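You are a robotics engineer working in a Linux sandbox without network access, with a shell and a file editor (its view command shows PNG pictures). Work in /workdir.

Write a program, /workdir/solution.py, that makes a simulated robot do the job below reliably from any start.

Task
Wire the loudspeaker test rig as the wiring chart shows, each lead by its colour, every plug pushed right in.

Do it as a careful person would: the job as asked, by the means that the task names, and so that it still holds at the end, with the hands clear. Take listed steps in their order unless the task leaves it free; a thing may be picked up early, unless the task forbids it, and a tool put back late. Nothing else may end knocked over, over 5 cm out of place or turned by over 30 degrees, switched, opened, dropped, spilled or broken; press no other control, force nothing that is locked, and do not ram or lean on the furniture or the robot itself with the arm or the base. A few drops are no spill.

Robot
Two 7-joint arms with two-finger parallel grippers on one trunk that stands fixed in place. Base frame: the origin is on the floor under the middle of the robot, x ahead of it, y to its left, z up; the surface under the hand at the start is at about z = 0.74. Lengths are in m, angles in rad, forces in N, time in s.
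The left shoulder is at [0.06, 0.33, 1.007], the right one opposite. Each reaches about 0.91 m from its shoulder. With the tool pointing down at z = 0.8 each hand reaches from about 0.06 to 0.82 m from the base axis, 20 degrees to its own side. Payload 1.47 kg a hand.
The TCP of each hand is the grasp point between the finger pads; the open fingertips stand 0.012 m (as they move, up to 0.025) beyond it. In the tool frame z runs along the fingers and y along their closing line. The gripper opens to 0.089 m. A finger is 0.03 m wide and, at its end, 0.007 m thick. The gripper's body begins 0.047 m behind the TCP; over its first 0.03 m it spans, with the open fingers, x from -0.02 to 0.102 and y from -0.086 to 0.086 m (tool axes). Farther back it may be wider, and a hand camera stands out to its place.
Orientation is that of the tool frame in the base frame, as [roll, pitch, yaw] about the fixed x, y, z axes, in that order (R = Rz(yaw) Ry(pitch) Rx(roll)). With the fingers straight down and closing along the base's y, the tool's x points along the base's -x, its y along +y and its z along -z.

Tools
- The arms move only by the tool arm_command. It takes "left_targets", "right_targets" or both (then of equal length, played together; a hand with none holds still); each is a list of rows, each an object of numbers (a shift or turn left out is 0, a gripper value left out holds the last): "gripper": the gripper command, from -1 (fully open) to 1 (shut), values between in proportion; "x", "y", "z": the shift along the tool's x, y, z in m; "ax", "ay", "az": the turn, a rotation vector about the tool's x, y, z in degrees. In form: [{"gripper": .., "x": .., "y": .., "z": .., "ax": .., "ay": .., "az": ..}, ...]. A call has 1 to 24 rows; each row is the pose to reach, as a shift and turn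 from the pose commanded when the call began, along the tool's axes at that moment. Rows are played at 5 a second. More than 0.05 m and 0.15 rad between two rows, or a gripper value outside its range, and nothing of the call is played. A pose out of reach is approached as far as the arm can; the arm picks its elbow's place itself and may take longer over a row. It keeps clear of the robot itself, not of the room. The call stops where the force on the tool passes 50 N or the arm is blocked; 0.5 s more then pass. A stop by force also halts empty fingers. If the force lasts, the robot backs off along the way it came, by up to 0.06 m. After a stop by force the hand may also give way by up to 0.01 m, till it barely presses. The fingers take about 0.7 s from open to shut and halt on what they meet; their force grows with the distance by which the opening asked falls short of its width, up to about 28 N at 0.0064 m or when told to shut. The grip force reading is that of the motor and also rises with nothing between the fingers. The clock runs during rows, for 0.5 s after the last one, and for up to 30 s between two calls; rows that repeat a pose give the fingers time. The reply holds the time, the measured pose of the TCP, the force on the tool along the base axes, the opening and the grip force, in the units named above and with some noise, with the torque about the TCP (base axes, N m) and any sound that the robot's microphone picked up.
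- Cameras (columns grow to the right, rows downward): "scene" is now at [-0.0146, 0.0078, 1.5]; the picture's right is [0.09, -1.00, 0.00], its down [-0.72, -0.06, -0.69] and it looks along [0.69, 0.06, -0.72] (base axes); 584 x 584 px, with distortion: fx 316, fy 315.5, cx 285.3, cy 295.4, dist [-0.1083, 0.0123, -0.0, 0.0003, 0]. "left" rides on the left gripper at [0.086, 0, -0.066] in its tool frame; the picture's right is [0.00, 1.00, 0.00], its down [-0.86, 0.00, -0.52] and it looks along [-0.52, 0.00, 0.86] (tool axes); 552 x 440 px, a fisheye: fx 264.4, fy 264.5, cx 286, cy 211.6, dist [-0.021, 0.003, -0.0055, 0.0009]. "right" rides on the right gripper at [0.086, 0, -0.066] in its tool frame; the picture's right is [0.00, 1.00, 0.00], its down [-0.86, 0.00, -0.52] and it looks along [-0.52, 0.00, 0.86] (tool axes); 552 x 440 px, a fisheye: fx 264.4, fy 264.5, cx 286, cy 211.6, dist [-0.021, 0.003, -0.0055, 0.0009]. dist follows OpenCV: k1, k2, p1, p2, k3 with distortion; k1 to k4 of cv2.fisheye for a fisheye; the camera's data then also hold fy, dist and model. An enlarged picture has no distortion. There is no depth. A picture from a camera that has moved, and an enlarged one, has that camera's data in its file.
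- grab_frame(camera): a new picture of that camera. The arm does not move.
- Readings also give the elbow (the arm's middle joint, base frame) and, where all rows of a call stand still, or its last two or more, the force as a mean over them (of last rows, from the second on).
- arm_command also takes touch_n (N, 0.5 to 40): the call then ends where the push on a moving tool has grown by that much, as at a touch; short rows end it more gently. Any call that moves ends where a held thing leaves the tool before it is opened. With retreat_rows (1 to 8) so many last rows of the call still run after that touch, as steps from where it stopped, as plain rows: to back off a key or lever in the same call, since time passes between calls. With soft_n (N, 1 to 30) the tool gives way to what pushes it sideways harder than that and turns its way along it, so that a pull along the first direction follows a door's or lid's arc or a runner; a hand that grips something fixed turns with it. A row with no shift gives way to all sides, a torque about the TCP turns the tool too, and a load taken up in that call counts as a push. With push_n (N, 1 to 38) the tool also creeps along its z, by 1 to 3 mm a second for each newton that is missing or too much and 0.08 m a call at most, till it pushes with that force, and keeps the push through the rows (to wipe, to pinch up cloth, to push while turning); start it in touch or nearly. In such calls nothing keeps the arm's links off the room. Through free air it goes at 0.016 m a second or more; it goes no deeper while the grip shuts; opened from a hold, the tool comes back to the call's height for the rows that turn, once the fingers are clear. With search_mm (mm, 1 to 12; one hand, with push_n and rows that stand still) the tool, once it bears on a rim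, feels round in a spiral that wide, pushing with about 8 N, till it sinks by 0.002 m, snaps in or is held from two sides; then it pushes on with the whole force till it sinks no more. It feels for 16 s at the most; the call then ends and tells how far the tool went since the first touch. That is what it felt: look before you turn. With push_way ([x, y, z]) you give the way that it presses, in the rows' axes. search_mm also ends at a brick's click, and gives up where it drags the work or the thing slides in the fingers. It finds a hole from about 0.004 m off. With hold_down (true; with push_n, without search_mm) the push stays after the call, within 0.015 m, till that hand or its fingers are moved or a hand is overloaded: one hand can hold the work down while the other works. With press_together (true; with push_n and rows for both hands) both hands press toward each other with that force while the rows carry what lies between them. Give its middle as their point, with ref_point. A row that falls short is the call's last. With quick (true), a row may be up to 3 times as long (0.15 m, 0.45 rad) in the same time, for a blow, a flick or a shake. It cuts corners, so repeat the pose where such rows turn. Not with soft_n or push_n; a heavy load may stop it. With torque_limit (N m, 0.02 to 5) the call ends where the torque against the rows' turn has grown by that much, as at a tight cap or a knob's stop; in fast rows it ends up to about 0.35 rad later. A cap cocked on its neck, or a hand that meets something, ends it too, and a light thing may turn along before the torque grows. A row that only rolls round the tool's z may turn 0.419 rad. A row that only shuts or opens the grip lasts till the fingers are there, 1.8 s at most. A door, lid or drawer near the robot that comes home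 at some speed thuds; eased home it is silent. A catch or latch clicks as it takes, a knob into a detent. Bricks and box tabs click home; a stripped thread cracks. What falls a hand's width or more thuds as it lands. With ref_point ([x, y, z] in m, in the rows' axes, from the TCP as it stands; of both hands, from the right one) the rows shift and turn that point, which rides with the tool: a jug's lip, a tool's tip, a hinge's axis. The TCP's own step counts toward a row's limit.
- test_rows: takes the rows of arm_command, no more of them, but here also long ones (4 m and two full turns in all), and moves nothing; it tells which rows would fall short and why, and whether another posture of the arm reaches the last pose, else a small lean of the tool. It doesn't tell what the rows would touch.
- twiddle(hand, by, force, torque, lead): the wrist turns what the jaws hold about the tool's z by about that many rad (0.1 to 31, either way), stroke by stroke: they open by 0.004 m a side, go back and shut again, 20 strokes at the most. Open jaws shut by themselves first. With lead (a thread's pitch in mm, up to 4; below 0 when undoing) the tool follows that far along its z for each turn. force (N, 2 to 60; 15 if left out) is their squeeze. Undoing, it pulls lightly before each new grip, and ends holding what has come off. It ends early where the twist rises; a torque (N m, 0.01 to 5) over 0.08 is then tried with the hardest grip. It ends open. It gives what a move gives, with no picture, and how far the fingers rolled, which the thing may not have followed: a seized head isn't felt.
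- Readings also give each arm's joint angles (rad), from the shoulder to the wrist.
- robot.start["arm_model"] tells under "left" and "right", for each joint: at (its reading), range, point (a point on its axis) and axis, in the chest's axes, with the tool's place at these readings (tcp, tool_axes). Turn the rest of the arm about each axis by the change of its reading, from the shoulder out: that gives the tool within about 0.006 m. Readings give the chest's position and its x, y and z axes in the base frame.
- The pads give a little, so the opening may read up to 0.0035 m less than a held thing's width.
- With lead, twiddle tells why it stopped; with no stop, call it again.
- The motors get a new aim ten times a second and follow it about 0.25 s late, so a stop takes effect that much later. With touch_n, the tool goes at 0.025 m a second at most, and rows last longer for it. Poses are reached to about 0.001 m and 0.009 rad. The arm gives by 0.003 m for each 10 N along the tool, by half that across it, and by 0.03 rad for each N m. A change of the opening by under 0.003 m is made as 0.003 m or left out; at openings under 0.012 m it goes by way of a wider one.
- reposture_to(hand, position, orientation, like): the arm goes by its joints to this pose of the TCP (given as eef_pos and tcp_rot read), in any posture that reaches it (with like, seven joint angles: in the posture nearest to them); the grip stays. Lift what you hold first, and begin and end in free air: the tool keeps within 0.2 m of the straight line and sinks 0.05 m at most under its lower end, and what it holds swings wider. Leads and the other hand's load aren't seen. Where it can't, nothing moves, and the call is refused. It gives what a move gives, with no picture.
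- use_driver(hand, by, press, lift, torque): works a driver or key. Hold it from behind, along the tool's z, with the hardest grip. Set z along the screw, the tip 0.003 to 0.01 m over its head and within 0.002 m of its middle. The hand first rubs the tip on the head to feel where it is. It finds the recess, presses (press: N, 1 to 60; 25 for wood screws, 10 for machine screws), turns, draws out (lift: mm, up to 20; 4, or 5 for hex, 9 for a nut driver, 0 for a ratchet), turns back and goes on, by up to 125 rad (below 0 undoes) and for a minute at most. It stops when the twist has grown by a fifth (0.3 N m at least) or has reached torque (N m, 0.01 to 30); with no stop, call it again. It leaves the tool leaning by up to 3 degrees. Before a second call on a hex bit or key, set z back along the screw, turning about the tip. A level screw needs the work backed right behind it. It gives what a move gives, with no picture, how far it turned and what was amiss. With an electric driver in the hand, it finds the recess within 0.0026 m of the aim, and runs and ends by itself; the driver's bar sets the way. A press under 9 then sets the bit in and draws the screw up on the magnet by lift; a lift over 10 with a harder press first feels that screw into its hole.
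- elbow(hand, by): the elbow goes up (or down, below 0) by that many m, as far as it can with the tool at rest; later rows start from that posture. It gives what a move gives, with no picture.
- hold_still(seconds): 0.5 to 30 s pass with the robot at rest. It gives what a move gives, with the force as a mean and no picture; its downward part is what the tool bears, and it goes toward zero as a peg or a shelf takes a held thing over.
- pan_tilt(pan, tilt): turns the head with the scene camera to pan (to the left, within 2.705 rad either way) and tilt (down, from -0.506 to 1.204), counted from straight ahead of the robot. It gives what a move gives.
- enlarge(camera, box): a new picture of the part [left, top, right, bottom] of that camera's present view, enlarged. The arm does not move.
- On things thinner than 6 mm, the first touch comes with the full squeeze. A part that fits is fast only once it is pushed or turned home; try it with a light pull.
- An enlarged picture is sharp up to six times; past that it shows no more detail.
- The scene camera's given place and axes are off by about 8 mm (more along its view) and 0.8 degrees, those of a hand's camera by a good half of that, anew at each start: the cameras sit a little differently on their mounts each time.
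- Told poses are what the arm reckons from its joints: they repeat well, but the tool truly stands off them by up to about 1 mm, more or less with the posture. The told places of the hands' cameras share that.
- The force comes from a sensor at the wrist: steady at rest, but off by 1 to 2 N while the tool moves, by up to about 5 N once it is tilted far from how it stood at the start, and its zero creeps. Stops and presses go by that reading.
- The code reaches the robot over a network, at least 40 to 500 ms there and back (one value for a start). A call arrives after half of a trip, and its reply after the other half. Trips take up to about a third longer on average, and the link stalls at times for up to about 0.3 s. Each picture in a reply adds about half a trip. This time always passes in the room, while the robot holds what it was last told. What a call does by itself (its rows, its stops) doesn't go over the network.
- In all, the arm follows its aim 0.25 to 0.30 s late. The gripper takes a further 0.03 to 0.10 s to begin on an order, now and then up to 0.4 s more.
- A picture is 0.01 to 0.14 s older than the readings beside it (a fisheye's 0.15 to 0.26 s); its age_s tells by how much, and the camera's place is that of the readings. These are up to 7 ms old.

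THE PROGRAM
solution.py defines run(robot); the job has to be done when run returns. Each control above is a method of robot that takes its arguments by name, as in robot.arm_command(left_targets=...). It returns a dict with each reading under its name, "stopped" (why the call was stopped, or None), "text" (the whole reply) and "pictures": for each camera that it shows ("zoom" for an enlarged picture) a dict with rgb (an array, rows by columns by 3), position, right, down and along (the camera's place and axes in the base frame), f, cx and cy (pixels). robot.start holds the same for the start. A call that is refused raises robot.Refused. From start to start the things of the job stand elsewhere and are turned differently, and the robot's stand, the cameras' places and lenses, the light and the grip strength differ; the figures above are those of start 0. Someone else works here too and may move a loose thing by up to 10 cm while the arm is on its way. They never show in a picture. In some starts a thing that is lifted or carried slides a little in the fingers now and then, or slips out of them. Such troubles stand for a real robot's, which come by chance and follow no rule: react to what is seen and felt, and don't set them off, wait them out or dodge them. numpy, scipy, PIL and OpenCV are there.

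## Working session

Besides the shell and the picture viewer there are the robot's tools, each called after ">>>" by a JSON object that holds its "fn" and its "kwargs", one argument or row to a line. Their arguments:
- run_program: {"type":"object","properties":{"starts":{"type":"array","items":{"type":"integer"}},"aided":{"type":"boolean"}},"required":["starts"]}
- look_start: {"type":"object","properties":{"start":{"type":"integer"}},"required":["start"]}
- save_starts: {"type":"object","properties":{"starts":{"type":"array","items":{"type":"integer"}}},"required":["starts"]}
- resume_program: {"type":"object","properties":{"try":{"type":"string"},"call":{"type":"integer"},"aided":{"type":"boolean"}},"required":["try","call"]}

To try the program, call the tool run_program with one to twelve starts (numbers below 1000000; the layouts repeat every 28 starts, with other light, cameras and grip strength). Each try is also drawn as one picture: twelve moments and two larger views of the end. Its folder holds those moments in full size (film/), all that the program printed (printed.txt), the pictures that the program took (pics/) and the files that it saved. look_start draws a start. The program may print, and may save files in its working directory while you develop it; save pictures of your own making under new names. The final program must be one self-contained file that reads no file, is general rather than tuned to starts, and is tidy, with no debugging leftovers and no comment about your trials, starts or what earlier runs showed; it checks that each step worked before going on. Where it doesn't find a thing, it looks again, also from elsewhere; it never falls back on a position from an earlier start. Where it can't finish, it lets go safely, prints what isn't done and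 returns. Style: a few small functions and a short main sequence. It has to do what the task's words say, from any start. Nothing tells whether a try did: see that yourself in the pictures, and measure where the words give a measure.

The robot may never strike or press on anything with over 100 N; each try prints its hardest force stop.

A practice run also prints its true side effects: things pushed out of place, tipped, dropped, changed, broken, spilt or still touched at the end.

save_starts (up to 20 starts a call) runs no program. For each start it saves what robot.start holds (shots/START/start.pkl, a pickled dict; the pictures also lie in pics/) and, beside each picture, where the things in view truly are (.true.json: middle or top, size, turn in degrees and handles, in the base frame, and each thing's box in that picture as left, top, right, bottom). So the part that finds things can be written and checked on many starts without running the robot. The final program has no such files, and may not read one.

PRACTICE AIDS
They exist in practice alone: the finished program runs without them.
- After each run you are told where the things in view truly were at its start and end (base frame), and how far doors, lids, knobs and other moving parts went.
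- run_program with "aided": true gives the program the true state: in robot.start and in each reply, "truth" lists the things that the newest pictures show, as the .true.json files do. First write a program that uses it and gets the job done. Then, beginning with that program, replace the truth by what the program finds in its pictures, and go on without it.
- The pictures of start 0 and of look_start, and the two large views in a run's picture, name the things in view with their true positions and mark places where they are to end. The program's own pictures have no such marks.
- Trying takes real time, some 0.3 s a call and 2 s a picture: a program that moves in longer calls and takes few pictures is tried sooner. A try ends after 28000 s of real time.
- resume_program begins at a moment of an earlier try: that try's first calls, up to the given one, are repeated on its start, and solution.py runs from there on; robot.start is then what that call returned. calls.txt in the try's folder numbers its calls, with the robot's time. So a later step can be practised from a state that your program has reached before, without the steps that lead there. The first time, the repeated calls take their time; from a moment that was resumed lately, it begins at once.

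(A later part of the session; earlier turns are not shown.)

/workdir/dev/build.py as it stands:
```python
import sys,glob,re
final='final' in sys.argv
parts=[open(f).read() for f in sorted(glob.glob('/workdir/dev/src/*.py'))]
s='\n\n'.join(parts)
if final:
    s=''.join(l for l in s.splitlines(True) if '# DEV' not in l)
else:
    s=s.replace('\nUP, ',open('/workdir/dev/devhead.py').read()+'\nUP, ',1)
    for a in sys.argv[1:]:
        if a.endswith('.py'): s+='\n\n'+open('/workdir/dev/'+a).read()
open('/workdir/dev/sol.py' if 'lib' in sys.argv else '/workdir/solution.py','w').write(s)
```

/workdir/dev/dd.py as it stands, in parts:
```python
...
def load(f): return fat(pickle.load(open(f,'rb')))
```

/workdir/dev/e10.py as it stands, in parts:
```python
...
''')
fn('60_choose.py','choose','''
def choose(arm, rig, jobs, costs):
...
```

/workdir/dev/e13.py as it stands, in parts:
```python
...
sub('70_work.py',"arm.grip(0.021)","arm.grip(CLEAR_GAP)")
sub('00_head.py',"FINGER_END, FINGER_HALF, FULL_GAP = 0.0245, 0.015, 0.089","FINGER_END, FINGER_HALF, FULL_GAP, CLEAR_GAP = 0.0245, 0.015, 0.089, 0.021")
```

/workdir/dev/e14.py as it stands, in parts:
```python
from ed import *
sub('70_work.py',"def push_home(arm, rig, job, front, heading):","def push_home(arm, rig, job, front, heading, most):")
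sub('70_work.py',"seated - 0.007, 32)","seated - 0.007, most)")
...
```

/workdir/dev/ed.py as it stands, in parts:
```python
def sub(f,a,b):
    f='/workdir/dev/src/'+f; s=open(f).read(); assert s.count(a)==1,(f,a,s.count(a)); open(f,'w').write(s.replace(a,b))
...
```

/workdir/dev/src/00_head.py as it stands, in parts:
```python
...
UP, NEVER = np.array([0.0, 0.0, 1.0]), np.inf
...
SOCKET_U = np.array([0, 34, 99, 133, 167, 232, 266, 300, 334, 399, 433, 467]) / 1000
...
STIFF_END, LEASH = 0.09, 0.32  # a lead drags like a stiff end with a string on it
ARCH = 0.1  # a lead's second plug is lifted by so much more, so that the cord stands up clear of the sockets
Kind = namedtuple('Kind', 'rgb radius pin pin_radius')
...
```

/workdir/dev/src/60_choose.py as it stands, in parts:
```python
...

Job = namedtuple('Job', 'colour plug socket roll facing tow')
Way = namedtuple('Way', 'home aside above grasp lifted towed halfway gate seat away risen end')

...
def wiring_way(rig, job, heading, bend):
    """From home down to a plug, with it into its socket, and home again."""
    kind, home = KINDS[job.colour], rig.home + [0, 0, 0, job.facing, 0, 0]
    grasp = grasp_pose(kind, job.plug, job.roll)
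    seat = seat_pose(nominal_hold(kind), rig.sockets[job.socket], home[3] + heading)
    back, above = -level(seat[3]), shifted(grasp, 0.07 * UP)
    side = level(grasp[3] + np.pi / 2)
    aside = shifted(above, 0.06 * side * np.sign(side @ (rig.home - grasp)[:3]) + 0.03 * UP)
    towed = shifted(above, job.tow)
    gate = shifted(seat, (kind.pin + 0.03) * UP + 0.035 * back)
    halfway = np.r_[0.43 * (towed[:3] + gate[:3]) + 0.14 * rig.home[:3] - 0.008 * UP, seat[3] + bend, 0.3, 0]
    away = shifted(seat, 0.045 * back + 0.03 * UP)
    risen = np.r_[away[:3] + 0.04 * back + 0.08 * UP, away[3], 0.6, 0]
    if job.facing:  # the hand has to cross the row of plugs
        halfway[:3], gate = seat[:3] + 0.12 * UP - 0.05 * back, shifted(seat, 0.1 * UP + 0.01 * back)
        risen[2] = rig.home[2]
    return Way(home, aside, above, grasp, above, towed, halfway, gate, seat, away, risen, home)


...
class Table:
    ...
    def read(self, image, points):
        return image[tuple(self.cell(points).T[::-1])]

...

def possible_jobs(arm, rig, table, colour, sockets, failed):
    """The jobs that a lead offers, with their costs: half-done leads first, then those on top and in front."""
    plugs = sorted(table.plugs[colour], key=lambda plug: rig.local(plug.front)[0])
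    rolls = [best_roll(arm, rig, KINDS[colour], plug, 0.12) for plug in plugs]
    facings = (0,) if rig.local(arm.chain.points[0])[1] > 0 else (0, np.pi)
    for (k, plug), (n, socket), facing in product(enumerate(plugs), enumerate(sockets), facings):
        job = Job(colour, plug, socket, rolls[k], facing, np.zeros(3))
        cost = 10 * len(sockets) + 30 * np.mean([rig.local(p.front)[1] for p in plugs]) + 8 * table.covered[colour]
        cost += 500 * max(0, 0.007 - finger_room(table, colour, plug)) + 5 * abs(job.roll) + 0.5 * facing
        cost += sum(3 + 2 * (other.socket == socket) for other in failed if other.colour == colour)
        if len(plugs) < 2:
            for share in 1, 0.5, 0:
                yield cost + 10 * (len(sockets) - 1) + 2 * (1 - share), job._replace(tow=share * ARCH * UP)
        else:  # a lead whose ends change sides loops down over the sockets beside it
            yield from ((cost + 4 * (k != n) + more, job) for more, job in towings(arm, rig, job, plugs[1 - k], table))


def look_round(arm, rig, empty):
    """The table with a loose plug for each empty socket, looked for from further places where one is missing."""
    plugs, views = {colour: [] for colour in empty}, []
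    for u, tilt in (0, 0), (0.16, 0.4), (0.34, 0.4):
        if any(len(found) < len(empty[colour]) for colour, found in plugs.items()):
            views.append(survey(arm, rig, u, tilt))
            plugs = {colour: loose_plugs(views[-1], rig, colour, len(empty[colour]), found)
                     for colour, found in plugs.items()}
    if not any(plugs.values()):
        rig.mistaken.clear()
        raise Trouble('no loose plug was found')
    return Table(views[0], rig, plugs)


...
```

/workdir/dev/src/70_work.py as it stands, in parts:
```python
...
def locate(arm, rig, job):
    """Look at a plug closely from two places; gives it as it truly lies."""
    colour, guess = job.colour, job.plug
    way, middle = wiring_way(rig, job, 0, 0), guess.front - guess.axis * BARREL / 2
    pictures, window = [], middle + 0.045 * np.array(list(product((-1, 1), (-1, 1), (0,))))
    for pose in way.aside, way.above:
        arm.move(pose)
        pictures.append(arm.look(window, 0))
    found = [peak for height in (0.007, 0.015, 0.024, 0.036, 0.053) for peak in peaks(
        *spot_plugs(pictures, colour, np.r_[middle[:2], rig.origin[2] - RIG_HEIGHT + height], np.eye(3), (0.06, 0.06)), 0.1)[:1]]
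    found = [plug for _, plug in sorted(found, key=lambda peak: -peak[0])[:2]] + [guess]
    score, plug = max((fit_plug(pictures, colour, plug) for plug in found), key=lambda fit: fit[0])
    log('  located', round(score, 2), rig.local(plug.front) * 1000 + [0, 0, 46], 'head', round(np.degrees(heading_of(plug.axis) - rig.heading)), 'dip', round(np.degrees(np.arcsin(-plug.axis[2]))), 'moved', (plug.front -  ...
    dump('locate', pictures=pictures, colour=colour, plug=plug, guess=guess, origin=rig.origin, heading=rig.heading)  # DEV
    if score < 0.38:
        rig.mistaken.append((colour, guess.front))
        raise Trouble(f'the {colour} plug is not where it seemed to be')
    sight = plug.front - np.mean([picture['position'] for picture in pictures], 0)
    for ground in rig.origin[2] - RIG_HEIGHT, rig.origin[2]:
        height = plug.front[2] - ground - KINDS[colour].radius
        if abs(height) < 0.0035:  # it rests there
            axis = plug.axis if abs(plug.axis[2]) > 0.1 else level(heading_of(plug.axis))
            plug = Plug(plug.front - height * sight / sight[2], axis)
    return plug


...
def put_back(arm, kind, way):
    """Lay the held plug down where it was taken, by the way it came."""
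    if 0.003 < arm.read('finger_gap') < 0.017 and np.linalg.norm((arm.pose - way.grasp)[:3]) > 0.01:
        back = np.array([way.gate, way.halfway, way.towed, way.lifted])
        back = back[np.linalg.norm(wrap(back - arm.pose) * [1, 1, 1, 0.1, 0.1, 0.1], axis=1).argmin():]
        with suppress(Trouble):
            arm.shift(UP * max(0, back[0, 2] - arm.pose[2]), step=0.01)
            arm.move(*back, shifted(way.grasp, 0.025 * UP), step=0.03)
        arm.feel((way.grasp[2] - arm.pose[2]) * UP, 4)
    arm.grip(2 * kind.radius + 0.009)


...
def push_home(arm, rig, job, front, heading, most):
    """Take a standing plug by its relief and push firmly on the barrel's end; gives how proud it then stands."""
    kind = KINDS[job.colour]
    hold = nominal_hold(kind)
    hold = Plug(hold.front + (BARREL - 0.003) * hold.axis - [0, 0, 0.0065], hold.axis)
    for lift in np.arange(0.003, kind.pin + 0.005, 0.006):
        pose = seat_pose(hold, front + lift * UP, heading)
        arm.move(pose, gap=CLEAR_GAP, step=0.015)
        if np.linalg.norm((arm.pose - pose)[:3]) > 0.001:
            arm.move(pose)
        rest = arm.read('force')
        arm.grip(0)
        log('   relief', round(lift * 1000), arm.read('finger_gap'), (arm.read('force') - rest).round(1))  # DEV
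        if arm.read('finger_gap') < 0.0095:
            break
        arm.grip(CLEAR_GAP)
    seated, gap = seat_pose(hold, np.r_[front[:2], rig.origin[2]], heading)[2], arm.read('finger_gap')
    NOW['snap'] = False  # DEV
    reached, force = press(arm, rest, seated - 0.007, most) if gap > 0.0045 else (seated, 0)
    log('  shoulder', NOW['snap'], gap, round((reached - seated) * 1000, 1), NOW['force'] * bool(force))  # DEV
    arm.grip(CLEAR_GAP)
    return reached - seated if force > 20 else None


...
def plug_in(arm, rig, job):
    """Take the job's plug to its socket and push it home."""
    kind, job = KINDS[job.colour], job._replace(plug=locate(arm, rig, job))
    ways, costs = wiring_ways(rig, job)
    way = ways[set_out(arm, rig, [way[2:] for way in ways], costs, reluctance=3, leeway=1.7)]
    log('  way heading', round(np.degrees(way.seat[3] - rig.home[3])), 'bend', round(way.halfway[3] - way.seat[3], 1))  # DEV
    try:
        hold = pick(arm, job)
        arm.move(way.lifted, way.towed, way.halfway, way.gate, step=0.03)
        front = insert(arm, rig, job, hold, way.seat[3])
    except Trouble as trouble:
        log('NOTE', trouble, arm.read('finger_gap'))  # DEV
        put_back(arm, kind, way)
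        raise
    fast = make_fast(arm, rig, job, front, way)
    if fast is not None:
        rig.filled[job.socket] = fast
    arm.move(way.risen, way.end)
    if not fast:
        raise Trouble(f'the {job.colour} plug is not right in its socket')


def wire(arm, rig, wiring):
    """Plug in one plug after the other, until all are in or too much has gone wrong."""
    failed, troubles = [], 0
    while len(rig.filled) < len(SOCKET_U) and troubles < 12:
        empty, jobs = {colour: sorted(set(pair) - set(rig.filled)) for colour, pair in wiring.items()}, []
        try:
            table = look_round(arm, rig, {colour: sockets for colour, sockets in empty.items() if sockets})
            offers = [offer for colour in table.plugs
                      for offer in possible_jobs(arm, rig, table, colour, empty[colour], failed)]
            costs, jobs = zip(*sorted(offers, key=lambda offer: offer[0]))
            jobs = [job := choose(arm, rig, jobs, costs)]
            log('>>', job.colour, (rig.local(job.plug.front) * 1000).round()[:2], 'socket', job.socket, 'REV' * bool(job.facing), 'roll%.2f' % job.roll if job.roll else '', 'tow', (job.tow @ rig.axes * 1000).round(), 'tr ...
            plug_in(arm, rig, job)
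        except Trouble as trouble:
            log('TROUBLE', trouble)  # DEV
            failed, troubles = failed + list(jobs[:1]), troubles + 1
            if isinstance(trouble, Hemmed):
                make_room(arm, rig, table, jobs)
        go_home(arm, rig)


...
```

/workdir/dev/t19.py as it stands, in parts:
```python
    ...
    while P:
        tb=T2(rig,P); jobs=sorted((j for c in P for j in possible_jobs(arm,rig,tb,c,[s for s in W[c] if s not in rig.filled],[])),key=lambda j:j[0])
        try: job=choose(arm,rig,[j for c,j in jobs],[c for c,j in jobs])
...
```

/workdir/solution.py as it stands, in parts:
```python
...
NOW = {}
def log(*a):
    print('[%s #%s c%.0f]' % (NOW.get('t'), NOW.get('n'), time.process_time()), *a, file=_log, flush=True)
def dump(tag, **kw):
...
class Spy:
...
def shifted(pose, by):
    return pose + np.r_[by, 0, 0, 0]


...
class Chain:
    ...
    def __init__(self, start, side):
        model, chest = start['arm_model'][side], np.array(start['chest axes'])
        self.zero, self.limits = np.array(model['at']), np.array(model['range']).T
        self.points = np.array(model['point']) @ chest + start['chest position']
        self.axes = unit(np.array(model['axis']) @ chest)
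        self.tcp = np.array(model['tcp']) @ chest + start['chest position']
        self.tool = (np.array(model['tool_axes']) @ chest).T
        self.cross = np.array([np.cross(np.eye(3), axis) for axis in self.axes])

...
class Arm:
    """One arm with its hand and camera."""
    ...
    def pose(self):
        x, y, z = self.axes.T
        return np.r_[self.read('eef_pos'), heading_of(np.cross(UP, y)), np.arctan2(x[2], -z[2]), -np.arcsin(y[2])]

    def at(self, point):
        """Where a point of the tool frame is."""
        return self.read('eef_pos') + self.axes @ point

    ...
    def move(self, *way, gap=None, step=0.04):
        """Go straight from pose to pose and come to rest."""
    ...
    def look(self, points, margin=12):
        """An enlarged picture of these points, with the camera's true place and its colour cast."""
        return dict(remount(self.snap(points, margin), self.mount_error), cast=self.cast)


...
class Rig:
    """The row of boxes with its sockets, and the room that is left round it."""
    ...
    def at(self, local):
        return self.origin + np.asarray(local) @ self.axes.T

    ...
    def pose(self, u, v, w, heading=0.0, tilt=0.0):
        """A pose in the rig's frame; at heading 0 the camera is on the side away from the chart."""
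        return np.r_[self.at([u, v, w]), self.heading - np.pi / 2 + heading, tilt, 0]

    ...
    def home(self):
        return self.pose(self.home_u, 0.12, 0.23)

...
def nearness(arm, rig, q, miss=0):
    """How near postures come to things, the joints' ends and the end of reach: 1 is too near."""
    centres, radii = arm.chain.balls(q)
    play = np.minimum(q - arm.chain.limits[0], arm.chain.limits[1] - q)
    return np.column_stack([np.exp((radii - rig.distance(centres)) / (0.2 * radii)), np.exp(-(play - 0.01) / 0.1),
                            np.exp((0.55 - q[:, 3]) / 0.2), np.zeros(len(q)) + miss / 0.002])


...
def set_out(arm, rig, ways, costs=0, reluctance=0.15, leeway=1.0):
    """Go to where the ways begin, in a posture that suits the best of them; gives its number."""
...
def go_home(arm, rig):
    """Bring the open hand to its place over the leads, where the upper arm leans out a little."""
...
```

View /workdir/view/a.png

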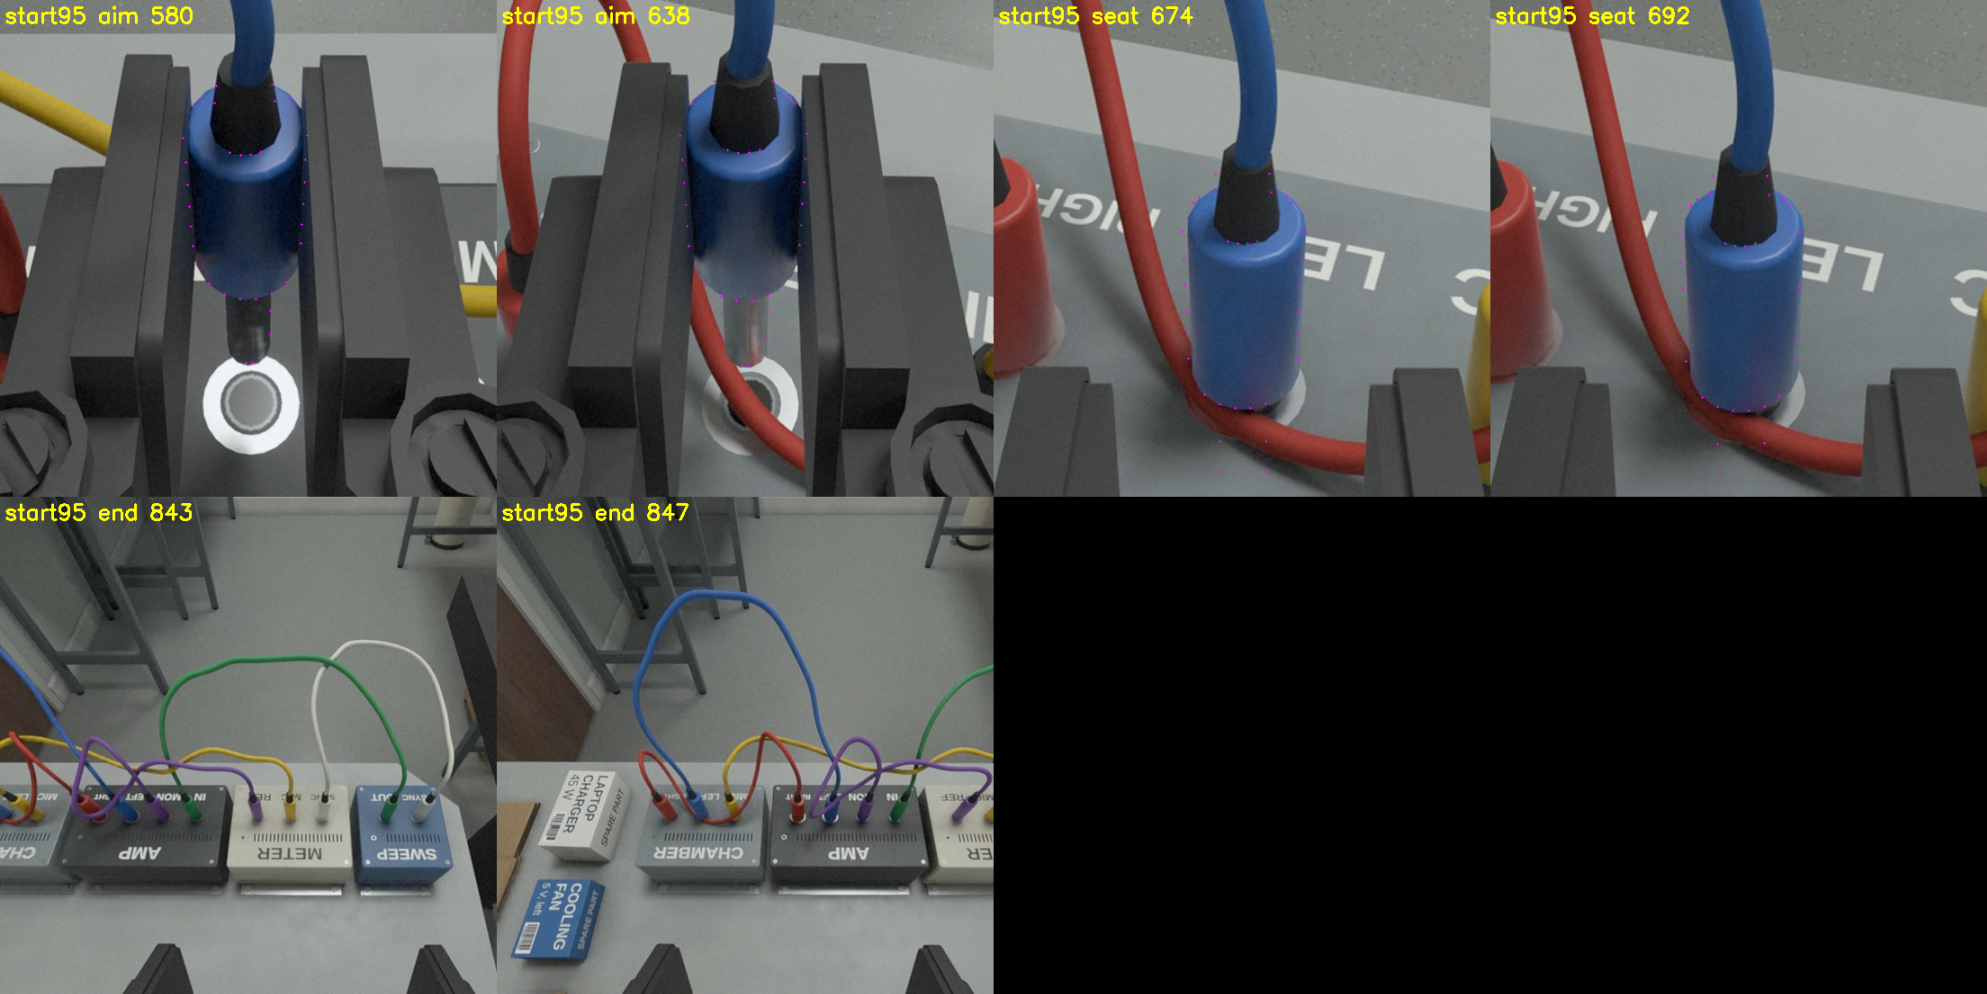

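```bash
cd /workdir/dev; cat > e15.py <<'EOF'
from ed import *
sub('60_choose.py',"facing tow')","facing tow rise')")
sub('60_choose.py',"halfway gate seat","halfway summit gate seat")
sub('60_choose.py',"""    halfway = np.r_[0.43 * (towed[:3] + gate[:3]) + 0.14 * rig.home[:3] - 0.008 * UP, seat[3] + bend, 0.3, 0]
""","""    summit = shifted(gate, max(0, seat[2] + job.rise - gate[2]) * UP)
    halfway = np.r_[0.43 * (towed[:3] + summit[:3]) + 0.14 * rig.home[:3] - 0.008 * UP, seat[3] + bend, 0.3, 0]
""")
sub('60_choose.py',"""        halfway[:3], gate = seat[:3] + 0.12 * UP - 0.05 * back, shifted(seat, 0.1 * UP + 0.01 * back)
        risen[2] = rig.home[2]
""","""        gate, summit = (shifted(seat, height * UP + 0.01 * back) for height in (0.1, max(0.1, job.rise)))
        halfway[:3], risen[2] = summit[:3] + 0.02 * UP - 0.06 * back, rig.home[2]
""")
sub('60_choose.py',"halfway, gate, seat, away, risen, home)","halfway, summit, gate, seat, away, risen, home)")
sub('60_choose.py',"def possible_jobs(arm, rig, table, colour, sockets, failed):","def possible_jobs(arm, rig, table, colour, pair, failed):")
sub('60_choose.py',"""    rolls = [best_roll""","""    sockets = [socket for socket in pair if socket not in rig.filled]
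    rise = np.sqrt(max(0, ARCH ** 2 - np.ptp(SOCKET_U[pair]) ** 2))
    rolls = [best_roll""")
sub('60_choose.py',"facing, np.zeros(3))","facing, np.zeros(3), 0)")
sub('60_choose.py',"""                yield cost + 10 * (len(sockets) - 1) + 2 * (1 - share), job._replace(tow=share * ARCH * UP)
""","""                yield (cost + 10 * (len(sockets) - 1) + 2 * (1 - share),
                       job._replace(tow=share * 0.1 * UP, rise=share * rise))
""")
sub('00_head.py',"ARCH = 0.1  # a lead's second plug is lifted by so much more, so that the cord stands up clear of the sockets","ARCH = 0.21  # a lead's second plug is stood upright so far from its first, so that the cord arches clear of the sockets")
sub('70_work.py',"[way.gate, way.halfway,","[way.gate, way.summit, way.halfway,")
sub('70_work.py',"way.halfway, way.gate, step","way.halfway, way.summit, way.gate, step")
sub('70_work.py',"""        empty, jobs = {colour: sorted(set(pair) - set(rig.filled)) for colour, pair in wiring.items()}, []
""","""        empty, jobs = {colour: len(set(pair) - set(rig.filled)) for colour, pair in wiring.items()}, []
""")
sub('70_work.py',"{colour: sockets for colour, sockets in empty.items() if sockets}","{colour: count for colour, count in empty.items() if count}")
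sub('70_work.py',"colour, empty[colour], failed)","colour, wiring[colour], failed)")
sub('70_work.py',"if len(empty[job.colour]) > 1 else '')","if empty[job.colour] > 1 else '')")
sub('70_work.py',"'trail', NOW","'rise%d' % (job.rise * 1000), 'trail', NOW")
sub('60_choose.py',"len(found) < len(empty[colour])","len(found) < empty[colour]")
sub('60_choose.py',"colour, len(empty[colour]), found)","colour, empty[colour], found)")
sub('70_work.py',"    arm.move(way.risen, way.end)\n","""    arm.move(way.risen, way.end)
    log('  leads', {t['name'][0]: round(t['centre'][2] * 1000) for t in NOW['truth'] or [] if 'lead' in t['name'] and t['centre'][2] > 0.79})  # DEV
""")
EOF
python3 e15.py; python3 build.py lib
sed -i 's/\[s for s in W\[c\] if s not in rig.filled\],\[\]/W[c],[]/' t19.py
cat > mkres.py <<'EOF'
# python3 mkres.py run:call ... [n=jobs] [extra.py]  -> solution.py that resumes
import sys,re,pickle,numpy as np,subprocess,cam
S={}; n=1; extra=[]
for a in sys.argv[1:]:
    if a.startswith('n='): n=int(a[2:]); continue
    if a.endswith('.py'): extra.append(a); continue
    r,call=a.split(':'); L=open(f'../runs/{r}/log.txt').read(); k=int(r.split('start')[1])
    st=pickle.load(open(f'../shots/{k}/start.pkl','rb'))
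    m=re.search(r'(\{.*\}) STATE (\S+) (\[.*?\]) (\[.*?\]) (\[.*?\]) (\S+) (\[.*?\])',L)
    filled=[];job=None
    for l in L.splitlines():
        c=re.match(r'\[\S+ #(\d+) ',l)
        if not c or int(c[1])>int(call): continue
        j=re.search(r'>> .*socket (\d+)',l)
        if j: job=int(j[1])
        if ' standing ' in l: filled.append(job)
    t=[float(l.split()[1]) for l in open(f'../runs/{r}/calls.txt') if l.split()[0]==call][0]
    tl=lambda v:{k:tl(x) for k,x in v.items()} if isinstance(v,dict) else np.asarray(v).tolist()
    lens={k:tl(v) for k,v in st['pictures'][m[2]].items() if k in('f','fy','cx','cy','dist','model')}
    S[t]=dict(wiring=eval(m[1]),side=m[2],err=eval(m[3]),cast=eval(m[4]),origin=eval(m[5]),heading=float(m[6]),chart=eval(m[7]),filled=filled,lens=lens,model={m[2]:tl(st['arm_model'][m[2]])},chest=[tl(st['chest position']),tl(st['chest axes'])])
open('res.py','w').write('STATES = '+repr(S)+f'\nNJOBS = {n}\n'+'''
def resumed(robot):
    s = STATES[min(STATES, key=lambda t: abs(t - robot.start['time_s']))]
    start = dict(robot.start, arm_model=s['model'], pictures={s['side']: dict(s['lens'], rgb=np.zeros((440, 552, 3)))})
    start['chest position'], start['chest axes'] = s['chest']
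    robot = Spy(robot); robot.start = start
    rig = Rig(s['origin'], s['heading']); rig.chart = np.array(s['chart']), 0.45; rig.filled = dict.fromkeys(s['filled'], True)
    arm = Arm(robot, s['side']); arm.mount_error, arm.cast = np.array(s['err']), np.array(s['cast'])
    NOW['near'] = lambda arm: nearness(arm, rig, arm.read('joint angles')[None]).max().round(1)
    return robot, arm, rig, s
class Enough(Exception): pass
def run(robot):
    global plug_in
    robot, arm, rig, s = resumed(robot); count = []; plain = plug_in
    def plug_in(*a):
        plain(*a); count.append(1)
        if len(count) >= NJOBS: raise Enough
    go_home(arm, rig)
    with suppress(Enough): wire(arm, rig, s['wiring'])
    log('END', sorted(k for k in rig.filled if rig.filled[k]))
    for u in 0.12, 0.33:
        with suppress(Trouble):
            set_out(arm, rig, [[rig.home, rig.pose(u, 0.17, 0.14, 0, 0.9)]]); arm.move(rig.pose(u, 0.17, 0.14, 0, 0.9))
            dump('end', pictures=[arm.look(rig.at([[u - 0.15, 0, 0], [u + 0.15, 0, 0.12]]), 0)]); arm.move(rig.home)
''')
subprocess.run(['python3','build.py','res.py']+extra)
EOF
for s in 90 92 95 98 111 100 91; do python3 sum.py 023_start$s | grep -E "red .* s11|green .* s[15] " | cut -c1-75 | sed "s/^/$s /"; done; export OMP_NUM_THREADS=1; (python3 t19.py '[0,11]' > o1.txt &  python3 t19.py '[18,23,9]' > o2.txt; wait); cat o1.txt o2.txt
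```

```text
90 #29 green [81 99] s1 tow [-160 140 140]>[237 155] L0.64 h180 d1 H-15 | a0.7
90 #69 green [241 128] s5 tow [0 0 100] L0.58 h10 d1 H-15 | a0.78 l12.4 r0.97 
90 #367 red [445 181] s11 tow [0 0 100] L0.65 h57 d0 H15 | a0.79 l12.3 r0.91 e
92 #27 green [-27 92] s1 tow [-78 64 0]>[282 119] L0.68 h-177 d0 H-30 | a0.78 
92 #80 green [289 129] s5 tow [0 0 100] L0.6 h31 d12 H0 | a0.79 l12.9 r0.96 e1
92 #452 red [385 195] s11 tow [0 0 100] L0.65 h52 d1 H15 | a0.78 l12.9 r0.92 e
95 #112 green [61 109] s1 tow [-80 140 140]>[272 138] L0.7 h178 d0 H-15 | a0.7
95 #153 green [275 153] s5 tow [0 0 100] L0.59 h48 d8 H0 | a0.78 l12.7 r0.97 e
95 #335 red [390 197] s11 tow [0 0 100] L0.69 h80 d-2 H15 | a0.78 l12.2 r0.85 
98 #28 green [389 99] s5 tow [-40 140 80]>[10 106] L0.64 h1 d0 H15 | a0.77 l13
98 #71 green [-14 122] s1 tow [0 0 100] L0.63 h151 d17 H-30 DOWN2.8 DOWN2.8 DO
98 #114 green [-23 183] s1 tow [0 0 100] L0.62 h134 d7 H-30 | a0.77 l13.4 r0.9
98 #379 red [443 177] s11 tow [0 0 100] L0.65 h54 d-1 H15 | a0.78 l12.6 r0.9 e
111 #27 green [63 109] s1 tow [-40 140 140]>[279 124] L0.67 h178 d0 H-15 | a0.7
111 #68 green [292 124] s5 tow [0 0 100] L0.62 h29 d10 H0 | a0.8 l13.2 r0.95 e0
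111 #333 red [363 189] s11 tow [0 0 100] L0.66 h61 d8 H30 | a0.76 l8.9 r0.68 e1
100 #197 red [457 181] s11 tow [0 0 100] L0.62 h47 d0 H15 | a0.77 l12.0 r0.82 e
100 #449 green [31 111] s1 tow [0 140 200]>[260 157] L0.69 h178 d1 H-30 | a0.79
100 #490 green [249 147] s5 tow [0 0 100] L0.58 h28 d3 H-15 | a0.73 l14.7 r0.96
91 #109 green [97 100] s1 tow [-118 163 80]>[274 133] L0.67 h175 d-1 H-30 | a0
91 #151 green [272 148] s5 tow [0 0 100] L0.6 h22 d-1 H-15 | a0.79 l12.7 r0.98
91 #335 red [348 224] s11 tow [0 0 100] L0.69 h110 d-1 H15 | a0.79 l11.8 r0.88
0 w0>233,143 w2R g5R>71,112 g1R y3>307,211 y9(0.9) r8R>407,185 r11R(0.7) b7(0.9)>300,255 b10R NONE [('purple', [-40.0, 318.0]), ('purple', [372.0, 270.0])] 63s
11 w0>238,136 w2 g1>270,138 g5 y3>310,207 y9 r8>352,203 r11 b7>448,218 b10 p4>341,211 p6 37s
18 g1>279,121 g5R w0>236,138 w2R r8>447,179 r11 y3>343,175 y9 b7>367,238 b10 p4>192,268 p6 60s
23 g1>250,141 g5 r8>487,189 r11 y3>348,170 y9 b7>436,226 b10 p4>342,210 p6 w2>255,143 w0 37s
9 w0>227,152 w2 y3>325,195 y9 g1>197,202 g5 r8>386,202 r11 b7>434,227 b10 p4>341,211 p6 38s
```

>>> {"fn": "save_starts", "kwargs": {
  "starts": [90,91,92,95,98,100,111]
}}

```text
shots/90: start.pkl, pics/000_scene.true.json, pics/000_right.true.json, pics/000_left.true.json
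shots/91: start.pkl, pics/000_scene.true.json, pics/000_right.true.json, pics/000_left.true.json
shots/92: start.pkl, pics/000_scene.true.json, pics/000_right.true.json, pics/000_left.true.json
shots/95: start.pkl, pics/000_scene.true.json, pics/000_right.true.json, pics/000_left.true.json
shots/98: start.pkl, pics/000_scene.true.json, pics/000_right.true.json, pics/000_left.true.json
shots/100: start.pkl, pics/000_scene.true.json, pics/000_right.true.json, pics/000_left.true.json
shots/111: start.pkl, pics/000_scene.true.json, pics/000_right.true.json, pics/000_left.true.json
```

```bash
cd /workdir/dev; ls; wc -l src/*; cat mkres.py
```

```text
ba0.py
base.py
build.py
cam.py
dd.py
devhead.py
e1.py
e10.py
e11.py
e12.py
e13.py
e14.py
e15.py
e2.py
e3.py
e4.py
e5.py
e6.py
e7.py
e8.py
e9.py
ed.py
kin.py
mkres.py
mont.py
o.py
o1.txt
o2.txt
odd.sh
old
org.pkl
reach.py
rigs.pkl
sol.py
src
sum.py
t1.py
t10.py
t11.py
t12.py
t13.py
t14.py
t15.py
t16.py
t17.py
t18.py
t19.py
t2.py
t20.py
t21.py
t22.py
t23.py
t24.py
t25.py
t3.py
t4.py
t5.py
t6.py
t7.py
t8.py
t9.py
t_chart0.py
t_job.py
t_plan.py
t_rig.py
tri.py
tt.sh
   58 src/00_head.py
  103 src/10_geometry.py
  164 src/20_arm.py
  115 src/30_rig.py
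  164 src/40_survey.py
  155 src/50_plugs.py
  218 src/60_choose.py
  291 src/70_work.py
 1268 total
# python3 mkres.py run:call ... [n=jobs] [extra.py]  -> solution.py that resumes
import sys,re,pickle,numpy as np,subprocess,cam
S={}; n=1; extra=[]
for a in sys.argv[1:]:
    if a.startswith('n='): n=int(a[2:]); continue
    if a.endswith('.py'): extra.append(a); continue
    r,call=a.split(':'); L=open(f'../runs/{r}/log.txt').read(); k=int(r.split('start')[1])
    st=pickle.load(open(f'../shots/{k}/start.pkl','rb'))
    m=re.search(r'(\{.*\}) STATE (\S+) (\[.*?\]) (\[.*?\]) (\[.*?\]) (\S+) (\[.*?\])',L)
    filled=[];job=None
    for l in L.splitlines():
        c=re.match(r'\[\S+ #(\d+) ',l)
        if not c or int(c[1])>int(call): continue
        j=re.search(r'>> .*socket (\d+)',l)
        if j: job=int(j[1])
        if ' standing ' in l: filled.append(job)
    t=[float(l.split()[1]) for l in open(f'../runs/{r}/calls.txt') if l.split()[0]==call][0]
    tl=lambda v:{k:tl(x) for k,x in v.items()} if isinstance(v,dict) else np.asarray(v).tolist()
    lens={k:tl(v) for k,v in st['pictures'][m[2]].items() if k in('f','fy','cx','cy','dist','model')}
    S[t]=dict(wiring=eval(m[1]),side=m[2],err=eval(m[3]),cast=eval(m[4]),origin=eval(m[5]),heading=float(m[6]),chart=eval(m[7]),filled=filled,lens=lens,model={m[2]:tl(st['arm_model'][m[2]])},chest=[tl(st['chest position']),tl(st['chest axes'])])
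open('res.py','w').write('STATES = '+repr(S)+f'\nNJOBS = {n}\n'+'''
def resumed(robot):
    s = STATES[min(STATES, key=lambda t: abs(t - robot.start['time_s']))]
    start = dict(robot.start, arm_model=s['model'], pictures={s['side']: dict(s['lens'], rgb=np.zeros((440, 552, 3)))})
    start['chest position'], start['chest axes'] = s['chest']
    robot = Spy(robot); robot.start = start
    rig = Rig(s['origin'], s['heading']); rig.chart = np.array(s['chart']), 0.45; rig.filled = dict.fromkeys(s['filled'], True)
    arm = Arm(robot, s['side']); arm.mount_error, arm.cast = np.array(s['err']), np.array(s['cast'])
    NOW['near'] = lambda arm: nearness(arm, rig, arm.read('joint angles')[None]).max().round(1)
    return robot, arm, rig, s
class Enough(Exception): pass
def run(robot):
    global plug_in
    robot, arm, rig, s = resumed(robot); count = []; plain = plug_in
    def plug_in(*a):
        plain(*a); count.append(1)
        if len(count) >= NJOBS: raise Enough
    go_home(arm, rig)
    with suppress(Enough): wire(arm, rig, s['wiring'])
    log('END', sorted(k for k in rig.filled if rig.filled[k]))
    for u in 0.12, 0.33:
        with suppress(Trouble):
            set_out(arm, rig, [[rig.home, rig.pose(u, 0.17, 0.14, 0, 0.9)]]); arm.move(rig.pose(u, 0.17, 0.14, 0, 0.9))
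            dump('end', pictures=[arm.look(rig.at([[u - 0.15, 0, 0], [u + 0.15, 0, 0.12]]), 0)]); arm.move(rig.home)
''')
subprocess.run(['python3','build.py','res.py']+extra)
```

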